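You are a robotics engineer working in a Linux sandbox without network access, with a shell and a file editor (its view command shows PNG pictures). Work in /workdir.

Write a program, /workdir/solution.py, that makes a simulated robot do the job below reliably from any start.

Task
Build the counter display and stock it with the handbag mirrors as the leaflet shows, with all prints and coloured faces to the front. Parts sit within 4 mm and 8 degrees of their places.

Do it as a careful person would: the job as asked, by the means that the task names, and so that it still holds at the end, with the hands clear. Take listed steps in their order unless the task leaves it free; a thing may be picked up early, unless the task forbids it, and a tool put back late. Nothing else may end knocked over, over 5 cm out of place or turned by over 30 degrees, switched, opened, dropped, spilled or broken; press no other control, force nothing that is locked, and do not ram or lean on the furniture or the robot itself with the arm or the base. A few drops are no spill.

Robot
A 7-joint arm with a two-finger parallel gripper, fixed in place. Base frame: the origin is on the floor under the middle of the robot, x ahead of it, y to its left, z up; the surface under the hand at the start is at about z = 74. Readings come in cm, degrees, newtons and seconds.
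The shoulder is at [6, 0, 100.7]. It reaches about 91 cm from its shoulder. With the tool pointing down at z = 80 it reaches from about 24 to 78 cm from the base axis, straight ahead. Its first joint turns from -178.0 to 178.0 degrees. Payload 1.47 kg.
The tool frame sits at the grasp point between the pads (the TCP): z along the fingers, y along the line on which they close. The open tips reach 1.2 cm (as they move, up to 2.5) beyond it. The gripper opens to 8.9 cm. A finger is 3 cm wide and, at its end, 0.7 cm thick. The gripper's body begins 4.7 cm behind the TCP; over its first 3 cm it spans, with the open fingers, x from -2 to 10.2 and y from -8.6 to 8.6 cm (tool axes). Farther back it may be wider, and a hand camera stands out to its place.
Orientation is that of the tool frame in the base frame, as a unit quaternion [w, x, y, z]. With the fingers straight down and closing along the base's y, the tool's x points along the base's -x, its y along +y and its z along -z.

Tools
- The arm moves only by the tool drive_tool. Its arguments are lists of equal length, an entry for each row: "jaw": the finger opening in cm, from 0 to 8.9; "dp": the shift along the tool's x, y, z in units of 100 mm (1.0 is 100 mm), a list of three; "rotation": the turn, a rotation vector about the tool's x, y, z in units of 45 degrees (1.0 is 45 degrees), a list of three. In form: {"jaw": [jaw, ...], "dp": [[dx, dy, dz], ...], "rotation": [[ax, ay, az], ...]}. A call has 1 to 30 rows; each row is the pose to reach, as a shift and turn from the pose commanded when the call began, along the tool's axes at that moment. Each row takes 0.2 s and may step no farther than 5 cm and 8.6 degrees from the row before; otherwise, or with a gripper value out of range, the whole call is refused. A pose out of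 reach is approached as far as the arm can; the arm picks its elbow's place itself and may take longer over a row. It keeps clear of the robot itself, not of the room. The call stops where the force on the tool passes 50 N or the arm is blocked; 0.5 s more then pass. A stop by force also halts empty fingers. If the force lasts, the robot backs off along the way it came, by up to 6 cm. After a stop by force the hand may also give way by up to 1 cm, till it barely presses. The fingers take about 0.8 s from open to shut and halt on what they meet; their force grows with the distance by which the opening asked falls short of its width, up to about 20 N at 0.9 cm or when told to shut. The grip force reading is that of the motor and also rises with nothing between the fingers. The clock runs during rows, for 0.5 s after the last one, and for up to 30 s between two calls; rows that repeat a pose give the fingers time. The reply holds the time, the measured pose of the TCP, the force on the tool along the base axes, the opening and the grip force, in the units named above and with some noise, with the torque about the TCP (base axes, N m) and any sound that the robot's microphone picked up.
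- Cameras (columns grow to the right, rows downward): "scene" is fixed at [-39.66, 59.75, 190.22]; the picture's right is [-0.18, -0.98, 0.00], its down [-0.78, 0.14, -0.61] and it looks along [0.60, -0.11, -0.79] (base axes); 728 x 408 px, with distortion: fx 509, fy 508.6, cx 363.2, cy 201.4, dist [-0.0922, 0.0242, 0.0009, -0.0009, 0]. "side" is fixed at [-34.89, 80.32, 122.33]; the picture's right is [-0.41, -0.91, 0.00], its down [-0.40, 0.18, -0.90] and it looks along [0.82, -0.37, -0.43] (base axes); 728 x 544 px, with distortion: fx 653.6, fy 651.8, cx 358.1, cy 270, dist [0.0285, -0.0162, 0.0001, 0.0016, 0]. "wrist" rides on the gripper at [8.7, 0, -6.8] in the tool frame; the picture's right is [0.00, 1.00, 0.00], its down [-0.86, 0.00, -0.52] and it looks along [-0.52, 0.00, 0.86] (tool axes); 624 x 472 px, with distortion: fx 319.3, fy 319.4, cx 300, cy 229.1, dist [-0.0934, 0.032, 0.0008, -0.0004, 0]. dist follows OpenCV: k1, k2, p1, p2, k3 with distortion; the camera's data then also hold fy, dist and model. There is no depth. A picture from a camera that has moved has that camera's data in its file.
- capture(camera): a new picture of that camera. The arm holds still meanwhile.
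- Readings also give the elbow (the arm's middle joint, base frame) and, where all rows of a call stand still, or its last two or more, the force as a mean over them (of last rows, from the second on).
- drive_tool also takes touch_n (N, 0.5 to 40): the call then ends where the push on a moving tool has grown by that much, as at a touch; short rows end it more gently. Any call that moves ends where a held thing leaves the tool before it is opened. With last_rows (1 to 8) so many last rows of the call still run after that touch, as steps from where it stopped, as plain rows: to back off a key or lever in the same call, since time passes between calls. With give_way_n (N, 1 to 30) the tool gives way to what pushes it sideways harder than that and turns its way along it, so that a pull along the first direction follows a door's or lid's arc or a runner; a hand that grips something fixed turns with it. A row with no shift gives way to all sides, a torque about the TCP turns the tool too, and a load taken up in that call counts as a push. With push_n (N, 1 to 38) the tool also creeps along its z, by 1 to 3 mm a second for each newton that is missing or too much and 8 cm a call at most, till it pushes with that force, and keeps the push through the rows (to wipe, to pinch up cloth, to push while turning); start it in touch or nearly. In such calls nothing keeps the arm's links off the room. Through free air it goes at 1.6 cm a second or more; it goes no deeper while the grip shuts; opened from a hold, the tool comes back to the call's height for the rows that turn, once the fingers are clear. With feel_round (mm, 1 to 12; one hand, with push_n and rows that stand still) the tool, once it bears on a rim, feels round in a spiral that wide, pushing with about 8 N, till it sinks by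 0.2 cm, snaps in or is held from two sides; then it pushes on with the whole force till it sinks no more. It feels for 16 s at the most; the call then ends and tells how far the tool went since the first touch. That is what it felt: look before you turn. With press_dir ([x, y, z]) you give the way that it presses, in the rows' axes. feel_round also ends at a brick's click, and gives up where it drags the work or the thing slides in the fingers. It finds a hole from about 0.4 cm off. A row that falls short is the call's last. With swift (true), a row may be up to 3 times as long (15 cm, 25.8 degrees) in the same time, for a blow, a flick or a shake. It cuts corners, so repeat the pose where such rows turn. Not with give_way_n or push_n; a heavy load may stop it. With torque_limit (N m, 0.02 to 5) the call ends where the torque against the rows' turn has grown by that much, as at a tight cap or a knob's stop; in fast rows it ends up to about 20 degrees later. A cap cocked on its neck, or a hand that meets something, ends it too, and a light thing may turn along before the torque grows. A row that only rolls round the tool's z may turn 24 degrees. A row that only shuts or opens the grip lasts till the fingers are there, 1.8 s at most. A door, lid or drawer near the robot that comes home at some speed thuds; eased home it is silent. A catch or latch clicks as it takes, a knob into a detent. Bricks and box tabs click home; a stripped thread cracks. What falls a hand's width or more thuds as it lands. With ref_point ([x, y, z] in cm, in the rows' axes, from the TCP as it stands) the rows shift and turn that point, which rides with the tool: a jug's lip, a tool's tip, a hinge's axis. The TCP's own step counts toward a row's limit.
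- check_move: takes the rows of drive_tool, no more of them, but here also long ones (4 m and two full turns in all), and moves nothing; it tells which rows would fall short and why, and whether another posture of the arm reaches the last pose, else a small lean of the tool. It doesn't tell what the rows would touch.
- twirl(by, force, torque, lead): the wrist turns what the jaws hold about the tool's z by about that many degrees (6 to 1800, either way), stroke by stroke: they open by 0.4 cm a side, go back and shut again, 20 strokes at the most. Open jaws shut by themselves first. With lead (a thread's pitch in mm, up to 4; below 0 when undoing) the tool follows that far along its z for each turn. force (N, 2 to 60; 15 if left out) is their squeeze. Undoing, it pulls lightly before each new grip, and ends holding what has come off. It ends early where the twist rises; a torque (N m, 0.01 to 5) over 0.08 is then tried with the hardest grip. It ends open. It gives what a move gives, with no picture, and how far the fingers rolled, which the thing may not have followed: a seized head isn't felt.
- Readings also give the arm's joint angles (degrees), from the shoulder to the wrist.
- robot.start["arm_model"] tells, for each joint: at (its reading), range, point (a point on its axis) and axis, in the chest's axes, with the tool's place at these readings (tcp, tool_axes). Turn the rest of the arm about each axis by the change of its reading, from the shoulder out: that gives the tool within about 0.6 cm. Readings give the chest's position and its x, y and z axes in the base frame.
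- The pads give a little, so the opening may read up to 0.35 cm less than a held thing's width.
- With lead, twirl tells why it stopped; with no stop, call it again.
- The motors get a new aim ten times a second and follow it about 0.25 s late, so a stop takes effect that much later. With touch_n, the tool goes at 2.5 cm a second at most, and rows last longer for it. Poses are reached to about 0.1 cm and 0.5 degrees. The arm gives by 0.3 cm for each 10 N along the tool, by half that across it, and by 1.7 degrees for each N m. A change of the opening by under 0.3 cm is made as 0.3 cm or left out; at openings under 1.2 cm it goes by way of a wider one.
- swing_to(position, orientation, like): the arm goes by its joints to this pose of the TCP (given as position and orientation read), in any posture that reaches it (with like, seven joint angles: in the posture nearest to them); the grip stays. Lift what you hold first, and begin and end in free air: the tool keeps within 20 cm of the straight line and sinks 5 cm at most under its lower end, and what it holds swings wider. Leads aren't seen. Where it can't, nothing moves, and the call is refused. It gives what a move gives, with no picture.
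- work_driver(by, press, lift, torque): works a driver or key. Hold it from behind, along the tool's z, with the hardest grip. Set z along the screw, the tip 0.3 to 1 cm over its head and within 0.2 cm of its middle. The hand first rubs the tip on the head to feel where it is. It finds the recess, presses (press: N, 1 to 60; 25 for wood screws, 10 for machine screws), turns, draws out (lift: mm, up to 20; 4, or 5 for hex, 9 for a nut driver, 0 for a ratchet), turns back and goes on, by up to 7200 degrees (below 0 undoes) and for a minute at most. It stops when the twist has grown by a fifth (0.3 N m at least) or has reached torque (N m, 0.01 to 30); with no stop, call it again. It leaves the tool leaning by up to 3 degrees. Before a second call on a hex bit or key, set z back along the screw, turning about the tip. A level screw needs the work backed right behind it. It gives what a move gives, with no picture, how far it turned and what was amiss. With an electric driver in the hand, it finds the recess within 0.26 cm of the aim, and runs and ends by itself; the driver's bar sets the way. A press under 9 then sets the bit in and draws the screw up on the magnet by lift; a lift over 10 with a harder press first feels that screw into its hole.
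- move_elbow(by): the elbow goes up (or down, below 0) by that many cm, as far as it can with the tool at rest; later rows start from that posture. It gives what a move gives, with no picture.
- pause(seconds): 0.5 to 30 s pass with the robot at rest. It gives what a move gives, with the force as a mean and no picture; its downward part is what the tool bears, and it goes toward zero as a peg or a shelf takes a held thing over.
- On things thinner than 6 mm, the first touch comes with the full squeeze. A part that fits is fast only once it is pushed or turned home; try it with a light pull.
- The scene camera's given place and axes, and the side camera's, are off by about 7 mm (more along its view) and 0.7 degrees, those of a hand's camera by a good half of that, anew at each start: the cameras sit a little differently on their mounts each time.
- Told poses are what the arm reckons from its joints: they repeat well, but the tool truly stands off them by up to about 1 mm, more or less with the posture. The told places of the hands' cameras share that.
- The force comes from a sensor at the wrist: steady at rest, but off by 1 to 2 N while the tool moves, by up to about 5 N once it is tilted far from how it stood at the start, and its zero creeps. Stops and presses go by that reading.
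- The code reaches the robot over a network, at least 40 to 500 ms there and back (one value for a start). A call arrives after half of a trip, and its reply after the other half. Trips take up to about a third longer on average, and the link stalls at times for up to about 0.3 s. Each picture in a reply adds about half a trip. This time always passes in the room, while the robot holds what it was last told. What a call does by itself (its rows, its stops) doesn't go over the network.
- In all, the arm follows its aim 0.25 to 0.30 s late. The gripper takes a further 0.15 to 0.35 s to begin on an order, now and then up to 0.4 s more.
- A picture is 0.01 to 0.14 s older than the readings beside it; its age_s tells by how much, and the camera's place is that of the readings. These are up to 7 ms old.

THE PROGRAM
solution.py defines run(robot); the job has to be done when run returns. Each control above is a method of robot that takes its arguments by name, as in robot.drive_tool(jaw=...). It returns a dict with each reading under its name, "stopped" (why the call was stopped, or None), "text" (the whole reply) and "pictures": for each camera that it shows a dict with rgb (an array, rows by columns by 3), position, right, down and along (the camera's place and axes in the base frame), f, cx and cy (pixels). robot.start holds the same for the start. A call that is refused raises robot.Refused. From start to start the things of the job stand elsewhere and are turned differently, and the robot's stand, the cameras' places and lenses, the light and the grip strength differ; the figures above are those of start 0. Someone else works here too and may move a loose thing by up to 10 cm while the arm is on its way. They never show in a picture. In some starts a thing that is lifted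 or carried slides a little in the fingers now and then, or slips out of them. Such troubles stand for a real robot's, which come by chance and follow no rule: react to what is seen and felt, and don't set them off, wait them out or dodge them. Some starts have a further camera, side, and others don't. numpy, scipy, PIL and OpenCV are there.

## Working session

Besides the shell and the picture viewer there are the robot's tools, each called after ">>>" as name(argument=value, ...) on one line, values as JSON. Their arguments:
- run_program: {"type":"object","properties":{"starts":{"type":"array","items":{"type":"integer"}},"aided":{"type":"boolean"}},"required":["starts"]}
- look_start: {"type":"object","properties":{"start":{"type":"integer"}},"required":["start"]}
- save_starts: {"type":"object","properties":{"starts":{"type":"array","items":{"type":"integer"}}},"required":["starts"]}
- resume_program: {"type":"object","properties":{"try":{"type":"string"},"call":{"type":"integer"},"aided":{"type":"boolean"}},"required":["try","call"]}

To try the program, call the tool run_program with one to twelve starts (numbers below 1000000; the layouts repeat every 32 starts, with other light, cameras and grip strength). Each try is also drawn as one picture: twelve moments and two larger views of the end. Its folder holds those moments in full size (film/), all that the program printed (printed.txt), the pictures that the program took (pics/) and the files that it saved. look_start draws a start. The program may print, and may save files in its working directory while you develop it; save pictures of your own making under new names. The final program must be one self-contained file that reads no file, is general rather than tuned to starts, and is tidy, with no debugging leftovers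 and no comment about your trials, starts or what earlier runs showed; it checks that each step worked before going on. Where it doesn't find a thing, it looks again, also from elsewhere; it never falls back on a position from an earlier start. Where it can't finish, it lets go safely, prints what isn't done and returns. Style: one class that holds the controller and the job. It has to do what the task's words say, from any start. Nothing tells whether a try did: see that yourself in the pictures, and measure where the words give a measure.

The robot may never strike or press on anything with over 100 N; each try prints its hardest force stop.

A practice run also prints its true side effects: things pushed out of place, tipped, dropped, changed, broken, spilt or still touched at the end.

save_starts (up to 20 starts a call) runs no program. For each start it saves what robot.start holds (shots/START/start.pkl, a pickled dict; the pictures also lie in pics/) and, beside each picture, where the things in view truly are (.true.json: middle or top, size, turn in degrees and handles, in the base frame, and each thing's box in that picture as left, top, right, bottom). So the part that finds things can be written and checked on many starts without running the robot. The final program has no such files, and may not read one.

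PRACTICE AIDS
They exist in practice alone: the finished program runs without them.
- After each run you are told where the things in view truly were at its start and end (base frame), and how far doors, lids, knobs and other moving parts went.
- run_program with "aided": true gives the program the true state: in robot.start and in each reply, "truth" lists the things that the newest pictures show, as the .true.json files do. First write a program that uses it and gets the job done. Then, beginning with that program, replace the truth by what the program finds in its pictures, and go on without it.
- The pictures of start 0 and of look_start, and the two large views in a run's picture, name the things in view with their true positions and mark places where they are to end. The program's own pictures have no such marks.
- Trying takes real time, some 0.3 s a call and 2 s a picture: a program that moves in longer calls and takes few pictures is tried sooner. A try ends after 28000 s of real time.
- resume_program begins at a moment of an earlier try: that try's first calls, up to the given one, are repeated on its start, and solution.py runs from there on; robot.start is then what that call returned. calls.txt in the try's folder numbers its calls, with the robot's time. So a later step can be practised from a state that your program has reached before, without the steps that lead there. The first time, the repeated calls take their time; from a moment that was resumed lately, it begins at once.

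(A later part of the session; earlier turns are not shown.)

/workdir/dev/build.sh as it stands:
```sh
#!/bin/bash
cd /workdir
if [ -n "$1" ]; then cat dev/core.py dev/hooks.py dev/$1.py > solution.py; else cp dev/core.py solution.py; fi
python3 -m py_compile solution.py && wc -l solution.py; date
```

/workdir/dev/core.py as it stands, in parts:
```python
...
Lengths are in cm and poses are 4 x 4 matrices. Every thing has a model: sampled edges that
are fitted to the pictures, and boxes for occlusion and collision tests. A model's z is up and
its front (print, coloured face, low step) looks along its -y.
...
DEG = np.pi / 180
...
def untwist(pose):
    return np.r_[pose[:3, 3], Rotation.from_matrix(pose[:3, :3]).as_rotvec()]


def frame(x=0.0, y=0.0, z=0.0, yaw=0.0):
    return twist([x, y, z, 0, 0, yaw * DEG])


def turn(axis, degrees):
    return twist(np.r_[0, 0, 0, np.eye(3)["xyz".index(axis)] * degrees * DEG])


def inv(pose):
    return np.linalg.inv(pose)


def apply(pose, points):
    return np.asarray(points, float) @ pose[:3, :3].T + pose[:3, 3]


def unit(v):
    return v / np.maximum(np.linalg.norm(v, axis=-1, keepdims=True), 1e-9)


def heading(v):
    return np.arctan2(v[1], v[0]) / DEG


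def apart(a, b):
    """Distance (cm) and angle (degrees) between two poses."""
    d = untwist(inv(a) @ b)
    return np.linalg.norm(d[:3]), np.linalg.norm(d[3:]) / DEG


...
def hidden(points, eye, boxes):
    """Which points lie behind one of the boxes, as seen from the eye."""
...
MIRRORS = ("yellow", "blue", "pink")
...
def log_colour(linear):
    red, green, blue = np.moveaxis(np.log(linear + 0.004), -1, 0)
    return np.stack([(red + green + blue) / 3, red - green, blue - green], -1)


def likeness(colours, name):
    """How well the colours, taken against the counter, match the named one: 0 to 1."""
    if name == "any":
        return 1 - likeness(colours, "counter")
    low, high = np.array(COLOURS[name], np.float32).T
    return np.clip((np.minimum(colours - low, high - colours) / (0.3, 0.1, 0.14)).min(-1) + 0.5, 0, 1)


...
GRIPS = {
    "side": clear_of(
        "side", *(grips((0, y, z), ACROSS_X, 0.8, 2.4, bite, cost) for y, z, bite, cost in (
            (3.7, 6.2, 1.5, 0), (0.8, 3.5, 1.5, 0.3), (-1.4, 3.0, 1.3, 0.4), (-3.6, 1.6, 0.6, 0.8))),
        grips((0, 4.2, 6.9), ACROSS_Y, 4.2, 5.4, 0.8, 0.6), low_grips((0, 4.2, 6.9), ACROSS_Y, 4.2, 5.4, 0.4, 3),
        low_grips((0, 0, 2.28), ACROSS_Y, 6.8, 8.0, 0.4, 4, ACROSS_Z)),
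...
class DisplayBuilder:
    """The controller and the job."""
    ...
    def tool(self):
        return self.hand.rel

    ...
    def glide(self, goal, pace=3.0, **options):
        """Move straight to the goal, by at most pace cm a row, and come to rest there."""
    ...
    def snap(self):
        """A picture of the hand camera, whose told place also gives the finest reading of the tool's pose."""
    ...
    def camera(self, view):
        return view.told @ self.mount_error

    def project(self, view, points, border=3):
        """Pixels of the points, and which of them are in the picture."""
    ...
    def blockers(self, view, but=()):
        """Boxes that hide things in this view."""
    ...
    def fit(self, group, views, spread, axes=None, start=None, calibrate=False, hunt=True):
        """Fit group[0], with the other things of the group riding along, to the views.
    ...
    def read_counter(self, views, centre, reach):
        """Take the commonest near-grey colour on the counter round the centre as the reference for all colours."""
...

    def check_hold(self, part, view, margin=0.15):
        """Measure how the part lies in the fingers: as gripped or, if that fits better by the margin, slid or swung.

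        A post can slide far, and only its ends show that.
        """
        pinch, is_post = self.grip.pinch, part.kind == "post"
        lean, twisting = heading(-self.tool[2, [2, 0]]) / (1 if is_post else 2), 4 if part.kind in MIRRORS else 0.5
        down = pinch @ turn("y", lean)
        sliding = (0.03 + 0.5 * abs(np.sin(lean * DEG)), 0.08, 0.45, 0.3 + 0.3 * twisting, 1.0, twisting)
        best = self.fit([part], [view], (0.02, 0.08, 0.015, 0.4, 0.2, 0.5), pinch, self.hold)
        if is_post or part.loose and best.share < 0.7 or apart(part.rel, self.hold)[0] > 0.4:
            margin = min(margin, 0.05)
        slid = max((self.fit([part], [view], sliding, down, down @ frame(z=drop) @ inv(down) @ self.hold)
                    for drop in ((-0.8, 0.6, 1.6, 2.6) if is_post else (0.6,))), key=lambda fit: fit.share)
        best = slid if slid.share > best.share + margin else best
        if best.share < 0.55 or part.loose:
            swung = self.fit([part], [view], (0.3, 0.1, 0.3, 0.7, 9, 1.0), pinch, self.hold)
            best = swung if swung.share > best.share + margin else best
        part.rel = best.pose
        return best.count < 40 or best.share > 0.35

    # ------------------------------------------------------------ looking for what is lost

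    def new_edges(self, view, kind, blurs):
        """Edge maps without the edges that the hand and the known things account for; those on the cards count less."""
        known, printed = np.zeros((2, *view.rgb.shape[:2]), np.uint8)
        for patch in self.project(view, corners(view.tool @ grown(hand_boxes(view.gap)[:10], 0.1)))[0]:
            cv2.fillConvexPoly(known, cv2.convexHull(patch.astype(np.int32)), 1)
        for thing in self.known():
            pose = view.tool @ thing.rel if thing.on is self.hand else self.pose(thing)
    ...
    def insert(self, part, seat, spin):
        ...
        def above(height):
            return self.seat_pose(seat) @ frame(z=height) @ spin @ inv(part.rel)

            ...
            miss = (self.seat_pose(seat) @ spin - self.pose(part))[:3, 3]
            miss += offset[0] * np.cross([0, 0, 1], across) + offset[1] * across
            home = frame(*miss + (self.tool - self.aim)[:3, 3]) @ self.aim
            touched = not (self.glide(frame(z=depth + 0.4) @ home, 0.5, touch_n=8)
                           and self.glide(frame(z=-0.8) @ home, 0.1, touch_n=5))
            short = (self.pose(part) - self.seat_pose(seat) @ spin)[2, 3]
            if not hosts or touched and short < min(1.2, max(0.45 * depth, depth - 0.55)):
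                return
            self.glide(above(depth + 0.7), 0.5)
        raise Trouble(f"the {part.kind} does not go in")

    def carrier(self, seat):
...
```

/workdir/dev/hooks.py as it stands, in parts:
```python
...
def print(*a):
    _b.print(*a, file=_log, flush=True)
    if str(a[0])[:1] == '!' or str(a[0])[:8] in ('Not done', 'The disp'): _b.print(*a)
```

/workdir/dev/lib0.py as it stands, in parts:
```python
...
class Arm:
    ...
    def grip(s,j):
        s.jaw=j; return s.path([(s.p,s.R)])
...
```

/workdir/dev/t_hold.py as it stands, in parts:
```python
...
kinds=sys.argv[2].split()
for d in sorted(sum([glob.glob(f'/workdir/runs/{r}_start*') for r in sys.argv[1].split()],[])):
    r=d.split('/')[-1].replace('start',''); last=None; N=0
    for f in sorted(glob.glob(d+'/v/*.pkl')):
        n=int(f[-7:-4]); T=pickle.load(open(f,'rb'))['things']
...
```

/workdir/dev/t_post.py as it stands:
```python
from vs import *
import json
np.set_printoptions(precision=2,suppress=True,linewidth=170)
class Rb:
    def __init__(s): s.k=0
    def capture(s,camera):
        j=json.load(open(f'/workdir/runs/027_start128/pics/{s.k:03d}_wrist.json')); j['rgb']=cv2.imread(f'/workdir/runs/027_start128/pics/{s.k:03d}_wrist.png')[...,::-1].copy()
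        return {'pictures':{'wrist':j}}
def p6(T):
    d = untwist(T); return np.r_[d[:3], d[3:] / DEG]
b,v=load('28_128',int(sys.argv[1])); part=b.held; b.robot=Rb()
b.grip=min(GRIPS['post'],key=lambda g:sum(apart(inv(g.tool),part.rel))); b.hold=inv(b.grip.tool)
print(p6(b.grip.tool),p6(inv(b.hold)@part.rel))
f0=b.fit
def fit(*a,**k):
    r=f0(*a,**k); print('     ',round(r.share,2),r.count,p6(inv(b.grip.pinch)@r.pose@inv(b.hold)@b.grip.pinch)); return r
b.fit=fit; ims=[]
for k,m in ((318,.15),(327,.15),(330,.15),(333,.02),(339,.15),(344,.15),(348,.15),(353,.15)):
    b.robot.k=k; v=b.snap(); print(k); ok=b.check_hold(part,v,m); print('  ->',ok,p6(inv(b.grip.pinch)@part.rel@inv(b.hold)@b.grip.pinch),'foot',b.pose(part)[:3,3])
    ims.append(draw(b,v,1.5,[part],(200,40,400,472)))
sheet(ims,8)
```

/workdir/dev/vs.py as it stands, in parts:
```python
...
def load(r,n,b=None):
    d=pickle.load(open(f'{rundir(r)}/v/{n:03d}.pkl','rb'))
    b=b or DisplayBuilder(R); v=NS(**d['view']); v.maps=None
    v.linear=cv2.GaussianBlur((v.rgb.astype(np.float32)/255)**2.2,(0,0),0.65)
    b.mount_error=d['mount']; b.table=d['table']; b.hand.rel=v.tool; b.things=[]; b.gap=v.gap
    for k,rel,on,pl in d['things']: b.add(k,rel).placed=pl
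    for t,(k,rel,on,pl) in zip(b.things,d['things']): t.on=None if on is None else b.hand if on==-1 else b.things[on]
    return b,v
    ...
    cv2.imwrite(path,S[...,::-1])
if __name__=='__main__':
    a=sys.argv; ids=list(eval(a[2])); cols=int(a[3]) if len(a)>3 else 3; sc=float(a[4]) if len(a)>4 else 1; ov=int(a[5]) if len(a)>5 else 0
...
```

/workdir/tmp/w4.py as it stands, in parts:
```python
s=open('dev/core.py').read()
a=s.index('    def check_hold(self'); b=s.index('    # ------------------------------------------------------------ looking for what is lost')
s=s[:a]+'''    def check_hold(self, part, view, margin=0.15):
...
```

View /workdir/tmp/a.png

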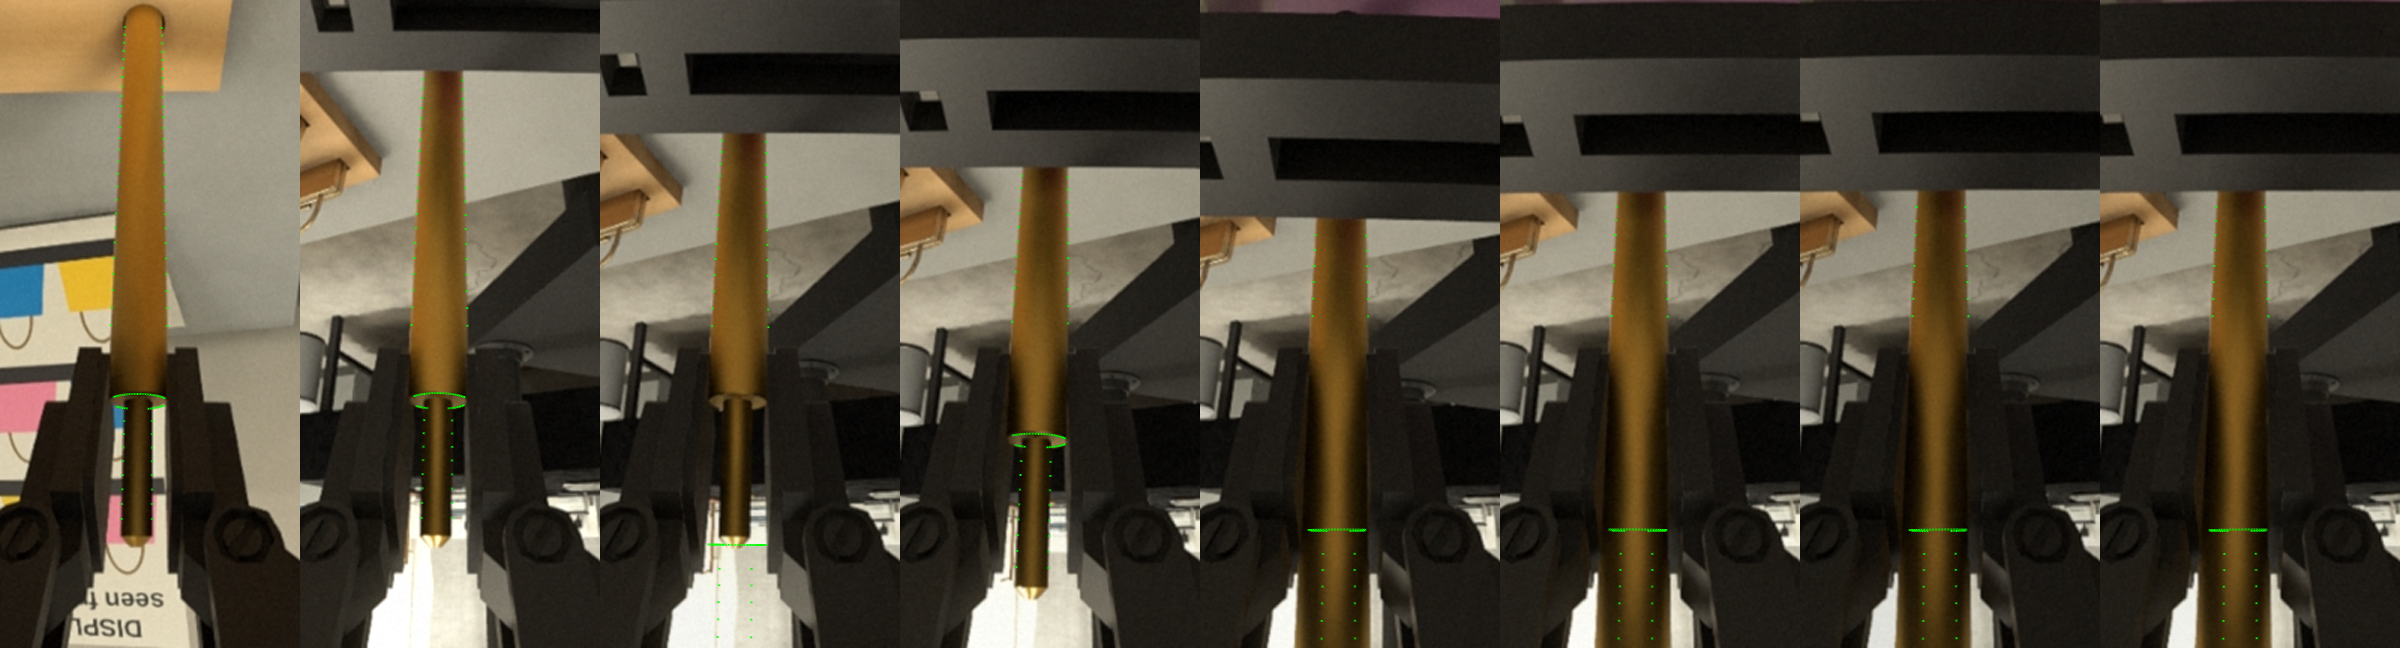

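```bash
cd /workdir/dev && cat > t_prof.py <<'EOF'
from vs import *
import json
np.set_printoptions(precision=2,suppress=True,linewidth=170)
def prof(b,part,v,hold):
    pose=v.tool@hold; eye=b.camera(v)[:3,3]
    across=unit(np.cross(pose[:3,2],pose[:3,3]-eye))
    x,z=np.array(list(product((-0.5,0,0.5),np.arange(-3.5,23,0.1)))).T
    pts=pose[:3,3]+np.outer(z,pose[:3,2])+np.outer(x,across)
    px,shown=b.project(v,pts); shown&=~hidden(pts,eye,b.blockers(v,[part]))
    c,r=np.round(px[shown]).astype(int).T; col=log_colour(v.linear[r,c])-b.counter
    x,z=x[shown],z[shown]
    return x,z,col
def counter(b,v):
    b.counter=np.zeros(3); p=np.c_[b.things[0].rel[:2,3]+b.random.uniform(-25,25,(4000,2)),np.full(4000,b.table)]
def load_counter(r):
    b=None; vs=[]
    for n in range(6): b,v=load(r,n); vs.append(v)
    b.things=[]; b.read_counter(vs,np.array([55,5]),25); return b.counter
def est(x,z,col):
    w=likeness(col,'brass')-0.4
    S=np.arange(-3,3.6,0.1); zz=z+S[:,None]
    sc=((zz>0)&(zz<np.where(x==0,19.3,16.3)))@w
    return S,sc
if __name__=='__main__':
  for d in sorted(sum([glob.glob(f'/workdir/runs/{r}_start*') for r in sys.argv[1].split()],[])):
    r=d.split('/')[-1].replace('start',''); hold=None; out=[]; cnt=load_counter(r)
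    for f in sorted(glob.glob(d+'/v/*.pkl')):
        n=int(f[-7:-4]); T=pickle.load(open(f,'rb'))['things']
        if not [t for t in T if t[2]==-1 and t[0]=='post']: hold=None; continue
        b,v=load(r,n); part=b.held; b.counter=cnt
        if hold is None: hold=part.rel; out.append('|')
        S,sc=est(*prof(b,part,v,hold)); k=sc.argmax()
        out.append(f'{n}:{S[k]:.1f}({sc[k]-sc[30]:.0f})')
    print(r,*out[:22])
  b,v=load('28_128',52); b.counter=load_counter('28_128'); part=b.held
  class Rb:
    def capture(s,camera):
        j=json.load(open(f'/workdir/runs/027_start128/pics/{s.k:03d}_wrist.json')); j['rgb']=cv2.imread(f'/workdir/runs/027_start128/pics/{s.k:03d}_wrist.png')[...,::-1].copy()
        return {'pictures':{'wrist':j}}
  b.robot=Rb(); hold=inv(min(GRIPS['post'],key=lambda g:sum(apart(inv(g.tool),part.rel))).tool)
  for k in (318,327,330,333,339,344,348,353):
    b.robot.k=k; v=b.snap(); S,sc=est(*prof(b,part,v,hold)); j=sc.argmax(); print(k,round(S[j],1),round(sc[j]-sc[30]))
EOF
python3 t_prof.py "023 024 026 028"
```

```text
023_106 | 45:3.5(31) 46:-0.3(2) 47:3.5(5) | 51:2.7(19) 52:-0.3(4) 53:3.4(5)
023_107 | 53:3.3(29) 54:1.2(7) 55:3.4(14) | 59:3.5(37) 60:1.4(5) 61:3.5(13)
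023_108 | 45:3.5(31) 46:-0.4(5) 47:-0.3(4) | 51:3.5(50) 52:1.0(5) 53:3.5(25)
023_109 | 45:3.5(41) 46:-0.3(2) 47:3.5(9) | 51:3.0(21) | 62:1.7(22) 63:-1.0(13) 64:-2.2(19)
023_110 | 45:3.5(44) 46:-3.0(16) 47:-3.0(21) | 51:3.4(24) 52:-3.0(12) 53:-3.0(23)
023_111 | 57:3.5(38) 58:-3.0(11) 59:-3.0(22) 60:-3.0(22) 61:-3.0(22) | 65:3.3(23) 66:1.0(2) 67:3.5(10)
024_200 | 75:3.5(29) | 86:-0.3(1) 87:3.0(6) 88:3.5(32) | 92:3.5(29) | 103:1.3(15) 104:-0.2(2) 105:3.5(4)
024_201 | 70:3.5(29) 71:0.9(7) 72:3.5(12) | 76:2.9(11) 77:-3.0(14) 78:-3.0(8)
024_202 | 65:3.3(26) | 92:2.9(19) | 103:3.0(18) 104:-0.2(1) 105:-0.3(4)
024_203 | 67:3.3(27) | 129:-0.4(3) 130:-0.1(1) 131:-0.1(2) | 135:-3.0(30) 136:-3.0(32) 137:-3.0(32) 138:-3.0(32) | 148:3.1(21) 149:-3.0(15) 150:-3.0(13)
024_204 | 78:3.5(49) 79:-1.8(12) 80:-3.0(22) | 92:2.6(12) 93:-3.0(19) 94:-3.0(22)
024_205 | 53:3.5(42) | 82:2.7(10) 83:0.1(1) 84:3.5(1) 85:-0.4(1) 86:-3.0(46) 87:-3.0(44) 88:-3.0(43) 89:-3.0(42) 90:-3.0(42) 91:-3.0(42) 92:-3.0(42) 93:-3.0(42) 94:-3.0(42) 95:-3.0(42) 96:-3.0(42) 97:-3.0(42) 98:-3.0(42) 99:-3.0(42) 100:-3.0(42)
026_112 | 56:3.4(32) 57:-0.3(4) 58:3.4(8) | 62:3.0(24) 63:0.5(1) 64:3.4(8)
026_113 | 45:3.5(51) 46:3.2(38) 47:3.5(44) | 51:3.5(27) 52:1.9(28) 53:3.5(14) | 57:3.5(27) 58:-2.6(9) 59:-3.0(12) | 63:3.5(55) 64:-0.4(4) 65:3.5(13)
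026_114 | 45:3.5(30) 46:0.4(2) 47:3.5(7) | 51:3.5(27) 52:-0.8(7) 53:-2.8(18)
026_115 | 45:3.5(56) 46:0.8(10) 47:3.5(16) | 51:3.5(25) 52:-3.0(11) 53:-3.0(12)
026_116 | 45:3.2(20) 46:-0.3(4) 47:-0.3(4) | 51:3.4(39) 52:1.1(8) 53:3.5(38)
026_117 | 45:3.5(23) 46:0.0(0) 47:-3.0(16) 48:-3.0(18) 49:-3.0(20) | 53:2.9(24) 54:-0.3(4) 55:3.5(11)
026_118 | 56:3.5(35) 57:-0.3(4) 58:3.5(8) | 62:3.5(52) 63:0.6(6) 64:3.5(15)
026_119 | 45:3.5(53) 46:-3.0(9) 47:-3.0(18) | 51:3.2(22) 52:-3.0(25) 53:-3.0(28)
026_120 | 45:3.3(23) 46:-3.0(14) 47:-3.0(10) | 51:3.5(46) 52:0.9(14) 53:3.5(37)
026_121 | 45:3.5(42) 46:1.6(6) 47:3.5(15) | 51:3.5(55) 52:1.1(5) 53:3.5(14)
026_122 | 45:2.9(22) 46:-2.9(14) 47:-3.0(19) | 51:2.8(24) 52:-3.0(24) 53:-3.0(21)
026_123 | 61:3.5(25) 62:-0.3(5) 63:-0.3(5) | 67:3.5(18) 68:-3.0(18) 69:-3.0(23)
028_128 | 45:3.2(36) 46:0.9(6) 47:2.8(12) | 51:3.5(35) 52:3.3(21) 53:3.3(20)
318 3.5 48
327 3.1 31
330 3.1 31
333 3.2 21
339 3.1 12
344 3.1 12
348 3.2 13
353 3.1 12
```

```bash
cd /workdir && cat > tmp/w5.py <<'EOF'
s=open('dev/core.py').read()
a=s.index('    def check_hold(self'); b=s.index('    # ------------------------------------------------------------ looking for what is lost')
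s=s[:a]+'''    def check_hold(self, part, view, margin=0.15):
        """Measure how the part lies in the fingers: as before or, if that fits better by the margin, slid or swung.

        A post can slide far along its length, and only its ends show that.
        """
        pinch, is_post = self.grip.pinch, part.kind == "post"
        lean, twisting = heading(-self.tool[2, [2, 0]]) / (1 if is_post else 2), 4 if part.kind in MIRRORS else 0.5
        down = pinch @ turn("y", lean)
        sliding = (0.03 + 0.5 * abs(np.sin(lean * DEG)), 0.08, 0.45, 0.3 + 0.3 * twisting, 1.0, twisting)
        before = part.rel if apart(part.rel, self.hold)[0] > 0.6 else self.hold
        best = self.fit([part], [view], (0.02, 0.08, 0.015, 0.4, 0.2, 0.5), pinch, before)
        margin = min(margin, 0.05 if part.loose and best.share < 0.7 else 0.1 if is_post else 0.15)
        slid = max((self.fit([part], [view], sliding, down, down @ frame(z=drop) @ inv(down) @ self.hold)
                    for drop in ((0.6, 1.6, 2.6) if is_post else (0.6,))), key=lambda fit: fit.share)
        best = slid if slid.share > best.share + margin else best
        if best.share < 0.55 or part.loose:
            swung = self.fit([part], [view], (0.3, 0.1, 0.3, 0.7, 9, 1.0), pinch, self.hold)
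            best = swung if swung.share > best.share + margin else best
        part.rel = best.pose
        return best.count < 40 or best.share > 0.35

'''+s[b:]
open('dev/core.py','w').write(s)
EOF
python3 tmp/w5.py && cd dev && python3 t_post.py 52 | grep -v '^      ' | paste - - ; cat > t_hold.py <<'EOF'
from vs import *
import core_027 as O
np.set_printoptions(precision=2,suppress=True,linewidth=170)
MID = {'side': 3.85, 'step': 0.9, 'post': 9.65, 'ticket': 1.6, 'header': 2.75}
def p6(T):
    d = untwist(T); return np.r_[d[:3], d[3:] / DEG]
kinds=sys.argv[2].split() if len(sys.argv)>2 else list(GRIPS); tot=Counter()
for d in sorted(sum([glob.glob(f'/workdir/runs/{r}_start*') for r in sys.argv[1].split()],[])):
    r=d.split('/')[-1].replace('start',''); hold=None; N=0
    for f in sorted(glob.glob(d+'/v/*.pkl')):
        n=int(f[-7:-4]); T=pickle.load(open(f,'rb'))['things']
        h=[i for i,t in enumerate(T) if t[2]==-1 and t[0] in kinds]
        if not h: hold=None; continue
        b,v=load(r,n); part=b.held
        if hold is None:
            hold=part.rel; grip=min(GRIPS[part.kind],key=lambda g:sum(apart(inv(g.tool),hold))); last=[hold,hold]; k0=0
        k0+=1
        if k0>5: continue
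        b.grip,b.hold=grip,hold; err=[]; part.loose=grip.cost>=2.5
        for k,fn in enumerate((O.DisplayBuilder.check_hold,DisplayBuilder.check_hold)):
            part.rel=last[k]; b.random=np.random.default_rng(0); fn(b,part,v); last[k]=part.rel
            if v.truth:
                c=apply(b.pose(part),[0,0,MID.get(part.kind,3.0)]); t=min(v.truth,key=lambda t:np.linalg.norm(c-t['centre'])); err.append(np.linalg.norm(t['centre']-c))
        tot['n']+=1
        if apart(*last)[0]>0.25: print(r,n,part.kind,'tilt',round(np.arccos(-grip.tool[2,2])/DEG),'old',p6(inv(hold)@last[0]),'new',p6(inv(hold)@last[1]),'err',np.array(err),flush=True)
print(tot)
EOF
(python3 t_hold.py "024 025" > ../tmp/h1.txt &  python3 t_hold.py "023 026 028" > ../tmp/h2.txt; wait); cat ../tmp/h1.txt ../tmp/h2.txt
```

```text
[  -0.     -0.45   15.18 -110.4   110.4    29.58] [ 0.05  0.   -1.64 -0.72 -0.02  0.  ]	318
  -> True [ 1.32 -0.04  2.38  0.1   0.67 -0.06] foot [25.58 75.57 74.84]	327
  -> True [ 1.32 -0.03  2.39  0.03  0.61  0.01] foot [33.38 43.18 78.49]	330
  -> True [ 1.31 -0.02  2.39 -0.28  0.56  0.29] foot [33.55 43.25 76.16]	333
  -> True [ 0.9  -0.03  1.57 -0.78 -1.69  0.41] foot [33.44 43.19 76.15]	339
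  -> True [ 0.26  0.02  0.46  0.37  2.21 -0.48] foot [33.32 43.46 75.26]	344
  -> True [ 0.26  0.03  0.46  0.45  2.21 -0.54] foot [33.86 43.47 76.33]	348
  -> True [ 0.26  0.01  0.46  0.29  2.2  -0.39] foot [33.82 43.39 76.32]	353
  -> True [ 0.26  0.01  0.46  0.36  2.2  -0.45] foot [33.84 43.45 76.34]	
024_200 194 blue tilt 0 old [ 0.05  0.03  0.01  0.06 -0.01  0.05] new [  0.06  -0.73   0.18 -11.03  -0.05   0.32] err [8.29 8.41]
024_200 195 blue tilt 0 old [ 0.06 -0.69  0.44 -4.21 -0.6   0.3 ] new [  0.07  -0.74   0.18 -11.02   0.04   0.27] err [7.87 7.69]
024_202 184 pink tilt 0 old [ 0.05 -0.03 -0.02  0.02 -0.04 -0.12] new [-0.   -0.49  0.54  2.14  0.31  0.17] err [0.84 0.06]
024_203 137 post tilt 55 old [ 0.02  0.3   0.14  0.5  -0.25 -0.04] new [-0.04  0.02  0.01  0.18  0.06 -0.01] err [0.27 0.08]
024_203 185 header tilt 0 old [-1.06 -0.02 -0.19  0.18 21.57 -0.24] new [-0.88 -0.01  0.04  0.26 16.62 -0.04] err [0.57 0.26]
024_204 222 yellow tilt 50 old [ 0.09  0.08 -0.86  0.79 -1.25 -2.89] new [ 0.03 -0.19 -1.14  0.68 -0.9  -2.44] err [4.51 4.21]
024_205 86 post tilt 45 old [-0.25 -0.38 -0.52 -0.29  0.91  0.06] new [-0.29 -0.46 -2.12 -0.53  1.02 -0.01] err [1.52 3.12]
024_205 226 yellow tilt 0 old [ 0.04 -0.21  0.49 -1.54 -0.81 -0.58] new [-0.07  0.63  0.08  6.52  0.42 -0.05] err [0.62 0.05]
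025_200 150 yellow tilt 0 old [ 0.1  -0.5  -0.4  -4.75 -0.07  0.27] new [-0.01 -0.74  0.07 -2.75  0.09  0.49] err [0.54 0.11]
025_200 151 yellow tilt 0 old [-0.15 -0.44 -0.4  -3.72  1.79  1.58] new [-0.01 -0.7   0.06 -2.33  0.17  0.63] err [0.52 0.1 ]
025_202 261 yellow tilt 20 old [ 0.19 -0.21 -0.13 -1.76 -2.65 -0.34] new [-0.02 -0.67  0.27 -5.6   0.26  0.29] err [10.03 10.49]
025_202 263 yellow tilt 20 old [-0.08 -0.61  0.03 -5.56  0.86  0.52] new [-0.04 -0.66  0.28 -5.71  0.41  0.52] err [8.32 8.43]
025_202 264 yellow tilt 20 old [ 0.01 -0.72  0.53 -5.36  0.28  0.39] new [-0.05 -0.67  0.29 -5.75  0.4   0.46] err [8.82 8.67]
025_206 288 yellow tilt 50 old [-0.04 -0.05  0.01 -0.2   0.01  0.11] new [-0.03 -0.12 -0.76 -0.18  0.83  1.99] err [0.49 0.29]
025_206 289 yellow tilt 50 old [ 0.01 -0.03  0.01 -0.1  -0.08 -0.37] new [-0.02 -0.1  -0.76 -0.16  0.81  1.96] err [0.46 0.32]
Counter({'n': 849})
023_107 112 yellow tilt 0 old [-0.04 -0.31 -0.59 -3.13  0.09  0.62] new [ 0.16 -0.79  0.27 -0.57 -1.16 -0.16] err []
023_108 22 side tilt 0 old [-0.    0.36 -1.63  2.92 -0.06  0.04] new [-0.    0.02 -1.32  0.16  0.03  0.13] err []
023_108 23 side tilt 0 old [-0.    0.21 -1.52  1.88 -0.01  0.08] new [-0.    0.01 -1.32  0.19  0.06  0.16] err []
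026_117 45 post tilt 0 old [-0.09  0.09 -1.58  0.34  0.12  0.  ] new [-0.1   0.13 -2.94  0.42  0.14  0.01] err []
026_117 46 post tilt 0 old [-0.11  0.   -0.   -0.01  0.18  0.  ] new [-0.12  0.14 -2.94  0.48  0.2   0.02] err []
026_117 47 post tilt 0 old [-0.16  0.04  0.    0.12  0.39 -0.01] new [-0.19  0.17 -2.94  0.56  0.49  0.02] err []
026_117 48 post tilt 0 old [-0.41  0.23 -0.63  0.82  1.32  0.03] new [-0.5   0.21 -2.92  0.65  1.55  0.03] err []
028_128 52 post tilt 30 old [ 0.04  0.04  0.    0.15 -0.    0.01] new [ 0.05  0.03 -1.59 -0.39 -0.05 -0.01] err []
Counter({'n': 1067})
```

```bash
cd /workdir && awk '/== left post/,/== price/' runs/024_start205/log.txt | grep -v "fit \(base\|parts\)" | cut -c1-170 | sed -n 8,62p; cd dev; python3 vs.py 24_205 "[82,84,85,86,87,107]" 3 0.7 1
```

```text
   fit post*+0 v[53] share 0.78 n 111 d [0.0, 0.01, 0.0, 0.16, 0.1, 0.0] sd [0.01, 0.0, 0.01, 0.04, 0.09, 0.5] 0.1s
   fit post*+0 v[53] share 0.75 n 113 d [-0.01, 0.02, -0.67, 0.17, 0.27, 0.0] sd [0.03, 0.0, 0.03, 0.04, 0.11, 0.5] 0.0s
  DROP post swing
   reply t 399.1  ['heard: thud']
Left post: the post was dropped.
  search post r 12 v[54, 55, 56, 57] share 0.45 n 577 [34.53, 1.23, 74.85, -39.5, 81.49, -12.16] 29.9s TRUE sign post off [-2.8  -1.03 -0.09] tilt 90 vs 90
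   swing OFF 2 dt 18.5 [1.0, -9.0, 4.0, 128.0, 0.0, 62.0, 156.0] [10.0, -9.0, 0.0, 136.0, 3.0, 51.0, -48.0] [13.0, -9.0, -2.0, 136.0, 3.0, 51.0, -48.0]
  search post r 3 v[58, 59, 60, 61] share 0.53 n 576 [50.07, 6.3, 74.77, 76.94, -55.69, -55.7] 11.9s TRUE sign post off [-0.   -0.08 -0.07] tilt 90 vs 90
  found? post v[58, 59, 60, 61] share 0.52 n 575 [34.45, 1.18, 74.75, 59.81, 82.35, 82.32] TRUE sign post off [-2.72 -0.97 -0.04] tilt 90 vs 90
   swing OFF 1 dt 16.1 [19.0, -24.0, -10.0, 148.0, -5.0, 56.0, -165.0] [20.0, -8.0, 0.0, 112.0, 3.0, 77.0, -109.0] [19.0, -8.0, 1.0, 112.0, 3.0, 77.0, -109.0]
  search post r 22 v[62, 63, 64, 65] share 0.42 n 588 [34.71, 0.73, 75.33, 89.78, 70.97, 103.59] 26.8s TRUE sign post off [-2.89 -0.77 -0.19] tilt 90 vs 93
   swing OFF 2 dt 18.4 [-6.0, -9.0, 1.0, 114.0, -1.0, 76.0, 106.0] [10.0, -9.0, 0.0, 136.0, 3.0, 51.0, -48.0] [12.0, -9.0, -2.0, 136.0, 2.0, 52.0, -47.0]
  search post r 3 v[66, 67, 68, 69] share 0.51 n 555 [34.45, 1.18, 74.87, 106.91, 54.01, 117.41] 28.4s TRUE sign post off [-2.72 -0.97 -0.09] tilt 90 vs 90
  found? post v[66, 67, 68, 69] share 0.51 n 575 [50.06, 6.32, 74.75, 77.04, -55.51, -55.5] TRUE sign post off [-0.01 -0.06 -0.05] tilt 90 vs 90
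   swing OFF 2 dt 19.9 [18.0, -24.0, -10.0, 148.0, -5.0, 57.0, -164.0] [-26.0, -29.0, -5.0, 142.0, -2.0, 47.0, -82.0] [-24.0, -29.0, -7.0, 143.0, -4.0, 46.0, -81.0]
  search post r 78 v[70, 71, 72, 73, 74, 75] share 0.47 n 319 [34.51, 1.02, 74.52, 59.67, 82.64, 82.53] 42.2s TRUE sign post off [-2.77 -0.86  0.19] tilt 90 vs 90
   swing OFF 1 dt 25.9 [68.0, -35.0, 10.0, 136.0, 11.0, 37.0, -8.0] [10.0, -9.0, 0.0, 136.0, 3.0, 51.0, -48.0] [10.0, -9.0, -0.0, 136.0, 3.0, 51.0, -48.0]
  search post r 3 v[76, 77, 78, 79] share 0.51 n 550 [34.46, 1.21, 74.88, -99.4, 28.19, -84.94] 24.8s TRUE sign post off [-2.73 -1.   -0.09] tilt 90 vs 91
  found? post v[76, 77, 78, 79] share 0.50 n 575 [50.05, 6.35, 74.72, 77.08, -55.44, -55.43] TRUE sign post off [-0.   -0.08 -0.02] tilt 90 vs 90
 plan post -> left post cost 8.34 pinch [0.0, 0.0, 13.0] w 1.4 gcost 3.6000000000000005 look [-0.    0.71 -0.71] z [ 0.   -0.71 -0.71] worldz [-0.67 -0.22 -0.71] -> [-0.0
   fit post+0 v[80] share 0.69 n 155 d [0.04, -0.0, -0.03, -0.0, 0.0, 0.16] sd [0.02, 0.01, 0.03, 0.15, 0.14, 0.06] 0.6s
     glide 0.5 {'touch_n': 6} err [-0.03, -0.02, 0.04, -0.11, 0.09, -0.08] F [0.3 0.4 0. ]
   fit post+0 v[81] share 0.64 n 145 d [0.02, -0.01, -0.01, -0.01, 0.02, 0.0] sd [0.01, 0.01, 0.02, 0.15, 0.14, 0.04] 0.5s
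   reply t 670.4 stopped in row 6: the force on the tool changed by as much as was aske []
     glide 0.1 {'touch_n': 2.5} err [0.0, -0.02, 0.28, -0.11, 0.08, -0.08] F [0.  0.3 0.6]
     shut 1.4 22.6 [0.07 0.62 0.63]
     TRUTH v82 sign post off(tool axes) [2.13 0.01 2.1 ] dz 0.02 tilt 90 vs 90 yaw -0 gap 1.4
   fit post*+0 v[82] share 0.69 n 113 d [-0.03, -0.01, 0.03, -0.09, 0.23, 0.05] sd [0.08, 0.01, 0.04, 1.28, 0.5, 1.28] 0.4s
   fit post*+0 v[82] share 0.69 n 113 d [-0.0, 0.0, 0.0, -0.0, 0.01, -0.01] sd [0.02, 0.01, 0.01, 0.31, 0.12, 0.31] 0.1s
   fit post*+0 v[82] share 0.69 n 113 d [-0.06, 0.01, -0.53, 0.01, 0.51, -0.03] sd [0.07, 0.01, 0.08, 0.42, 0.64, 0.18] 0.1s
   fit post*+0 v[82] share 0.69 n 114 d [-0.09, 0.01, 0.05, 0.01, 0.63, -0.04] sd [0.12, 0.01, 0.06, 0.58, 0.83, 0.57] 0.1s
     TRUTH v83 sign post off(tool axes) [ 2.06 -0.03  2.03] dz -2.89 tilt 180 vs 0 yaw 37 gap 1.4
   fit post*+0 v[83] share 0.66 n 113 d [-0.0, 0.01, 0.01, -0.02, -0.09, 0.05] sd [0.02, 0.01, 0.01, 0.31, 0.11, 0.32] 0.1s
   fit post*+0 v[83] share 0.65 n 114 d [-0.06, 0.01, -0.59, -0.02, 0.19, 0.02] sd [0.1, 0.01, 0.01, 0.2, 0.6, 0.45] 0.1s
   fit post*+0 v[83] share 0.66 n 114 d [-0.08, 0.01, 0.05, 0.01, 0.41, 0.03] sd [0.12, 0.01, 0.06, 0.58, 0.81, 0.57] 0.1s
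   reply t 692.6 stopped in row 7: the force on the tool changed by as much as was aske []
     glide 0.5 {'touch_n': 8} err [0.13, -0.0, 0.85, -0.1, -0.02, 0.25] F [0.1 0.6 0.3]
     TRUTH v84 sign post off(tool axes) [ 2.01 -0.1   2.03] dz -2.86 tilt 179 vs 0 yaw 37 gap 1.4
   fit post*+0 v[84] share 0.66 n 115 d [-0.0, 0.01, 0.0, 0.38, -0.09, -0.59] sd [0.01, 0.01, 0.01, 0.31, 0.11, 0.32] 0.1s
   fit post*+0 v[84] share 0.67 n 116 d [-0.08, 0.02, -0.59, 0.63, 0.28, -0.32] sd [0.1, 0.01, 0.01, 0.2, 0.57, 0.45] 0.1s
   fit post*+0 v[84] share 0.66 n 116 d [-0.1, 0.01, 0.05, 0.35, 0.56, -0.69] sd [0.11, 0.01, 0.05, 0.58, 0.76, 0.57] 0.1s
   reply t 695.1 stopped in row 3: the force on the tool changed by as much as was aske []
     glide 0.5 {'touch_n': 8} err [0.19, 0.02, 0.85, -0.22, 0.55, 0.32] F [-0.1  0.5  0.3]
   reply t 696.6 stopped in row 3: the force on the tool changed by as much as was aske []
     glide 0.5 {'touch_n': 8} err [0.14, -0.0, 1.14, -0.4, -0.12, 0.13] F [-0.1  0.2  0.3]
     TRUTH v85 sign post off(tool axes) [ 2.   -0.23  1.99] dz -2.82 tilt 178 vs 0 yaw 36 gap 1.44
   fit post*+0 v[85] share 0.11 n 114 d [-0.0, -0.09, -0.0, -0.03, -0.0, 0.04] sd [0.02, 0.01, 0.01, 0.32, 0.18, 0.34] 0.0s
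   fit post*+0 v[85] share 0.63 n 117 d [-0.17, 0.02, -0.7, 2.36, 0.57, -1.21] sd [0.11, 0.01, 0.01, 0.2, 0.71, 0.45] 0.1s
   fit post*+0 v[85] share 0.62 n 117 d [-0.23, 0.01, -0.02, 1.27, 0.9, -2.66] sd [0.15, 0.01, 0.07, 0.58, 1.06, 0.56] 0.1s
     glide 0.5 {'touch_n': 8} err [-0.04, 0.04, 0.01, -0.04, -0.07, 0.06] F [-1.2  0.8 16.3]
     glide 0.5 {'touch_n': 8} err [-0.01, 0.03, 0.0, -0.04, -0.07, 0.06] F [-1.2  1.  16.2]
     glide 0.1 {'touch_n': 5} err [0.01, 0.08, -0.02, 0.04, 0.0, 0.03] F [-1.8  1.1 16.1]
     TRUTH v86 sign post off(tool axes) [-0.5   0.05 -0.64] dz 0.81 tilt 179 vs 1 yaw 34 gap 1.4
   fit post*+0 v[86] share 0.31 n 97 d [0.0, -0.04, 0.0, 0.47, -0.03, -0.74] sd [0.02, 0.01, 0.01, 0.32, 0.2, 0.32] 0.0s
   fit post*+0 v[86] share 0.30 n 100 d [0.01, -0.21, -0.15, -0.4, -0.2, 0.23] sd [0.13, 0.01, 0.02, 0.2, 0.83, 0.46] 0.1s
```

View /workdir/tmp/a.png

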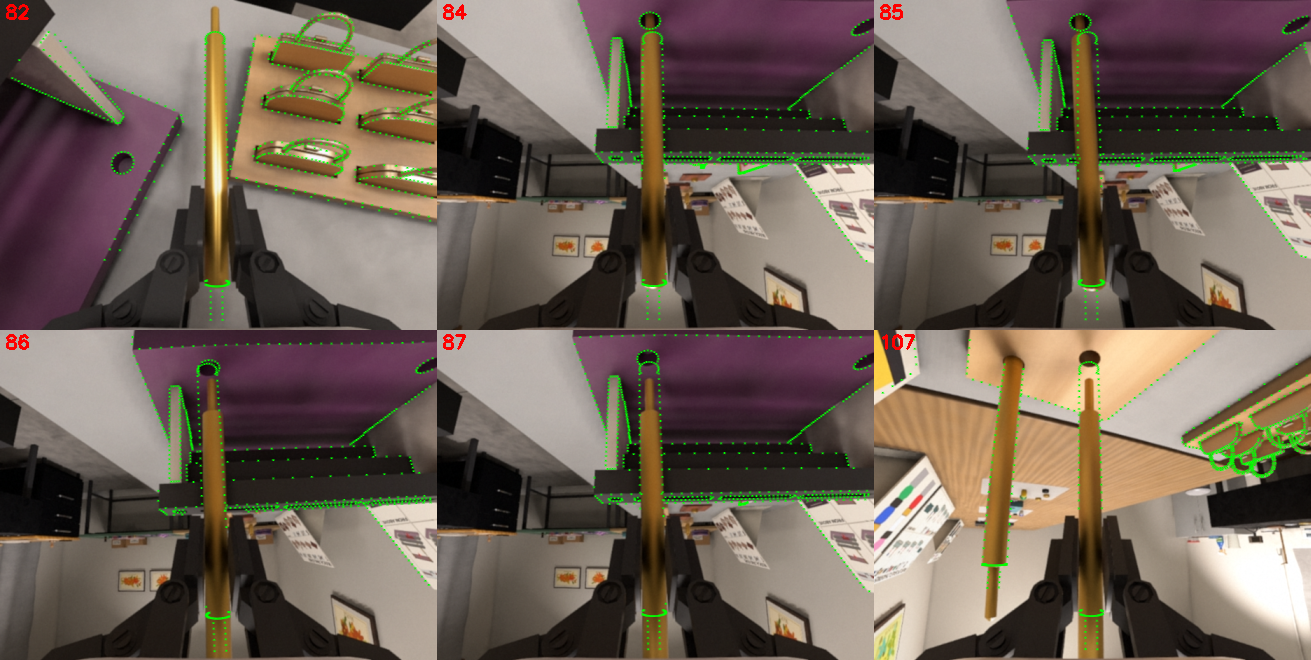

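```bash
cd /workdir && python3 - <<'EOF'
s=open('dev/core.py').read()
a='''                return
            self.glide(above(depth + 0.7), 0.5)
'''
assert s.count(a)==1
s=s.replace(a,'''                return
            self.glide(above(max(depth, short) + 0.7), 0.5)
''')
open('dev/core.py','w').write(s)
EOF
awk 'length>120' dev/core.py; dev/build.sh exp8; cat dev/st.py
```

```text
1899 solution.py
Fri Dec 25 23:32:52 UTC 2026
"""story of a run: st.py RUN [START] [verbose]"""
import sys,re,glob
V=len(sys.argv)>3
for f in sorted(glob.glob(f'/workdir/runs/{int(sys.argv[1]):03d}_start{sys.argv[2] if len(sys.argv)>2 else "*"}/log.txt')):
    print('##',f.split('/')[-2])
    for blk in open(f).read().split('\n== ')[1:]:
        L=blk.split('\n'); o=[]; n=0; bad=False
        for l in L[1:]+['END']:
            if "glide 0.1 {" in l: n+=1; continue
            if l.startswith(('  DROP','  found?',' plan','     seated','  nudge')) or l[:1].isupper():
                if n>2: o.append(f'[{n} tries]'); bad|=n>3
                n=0
            if l.startswith('  DROP'): o.append('DROP:'+l.split()[2]); bad=True
            elif l.startswith('  found?'):
                m=re.search(r'v\[(\d+).*share (\S+)',l); t=re.search(r'off \[(.*)\] tilt (\d+) vs (\d+)',l)
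                o.append(f'F(v{m[1]} {m[2]}'+(f' {sum(float(x)**2 for x in t[1].split())**.5:.1f} {t[2]}:{t[3]})' if t else ')'))
            elif l.startswith(' plan'):
                m=re.search(r'-> (.*) cost (\S+).* w (\S+) gcost (\S+)',l); o.append(f'>{m[1] if m[1][:4] in ("slot","spot") else "seat"} c{float(m[2]):.0f} w{m[3]}g{float(m[4]):.0f}')
            elif l.startswith('  nudge'): o.append(l.strip())
            elif l[:1].isupper() and l!='END' and 'was dropped' not in l and not l.startswith(('The display is','Not done')): o.append('<'+l.split(': ')[-1].replace('the ','')[:34]+'>'); bad=True
        if bad: print('  ',''.join(w[:3] for w in L[0].split(' t ')[0].replace('mirror of the','').replace('row','').split()),' '.join(o))
```

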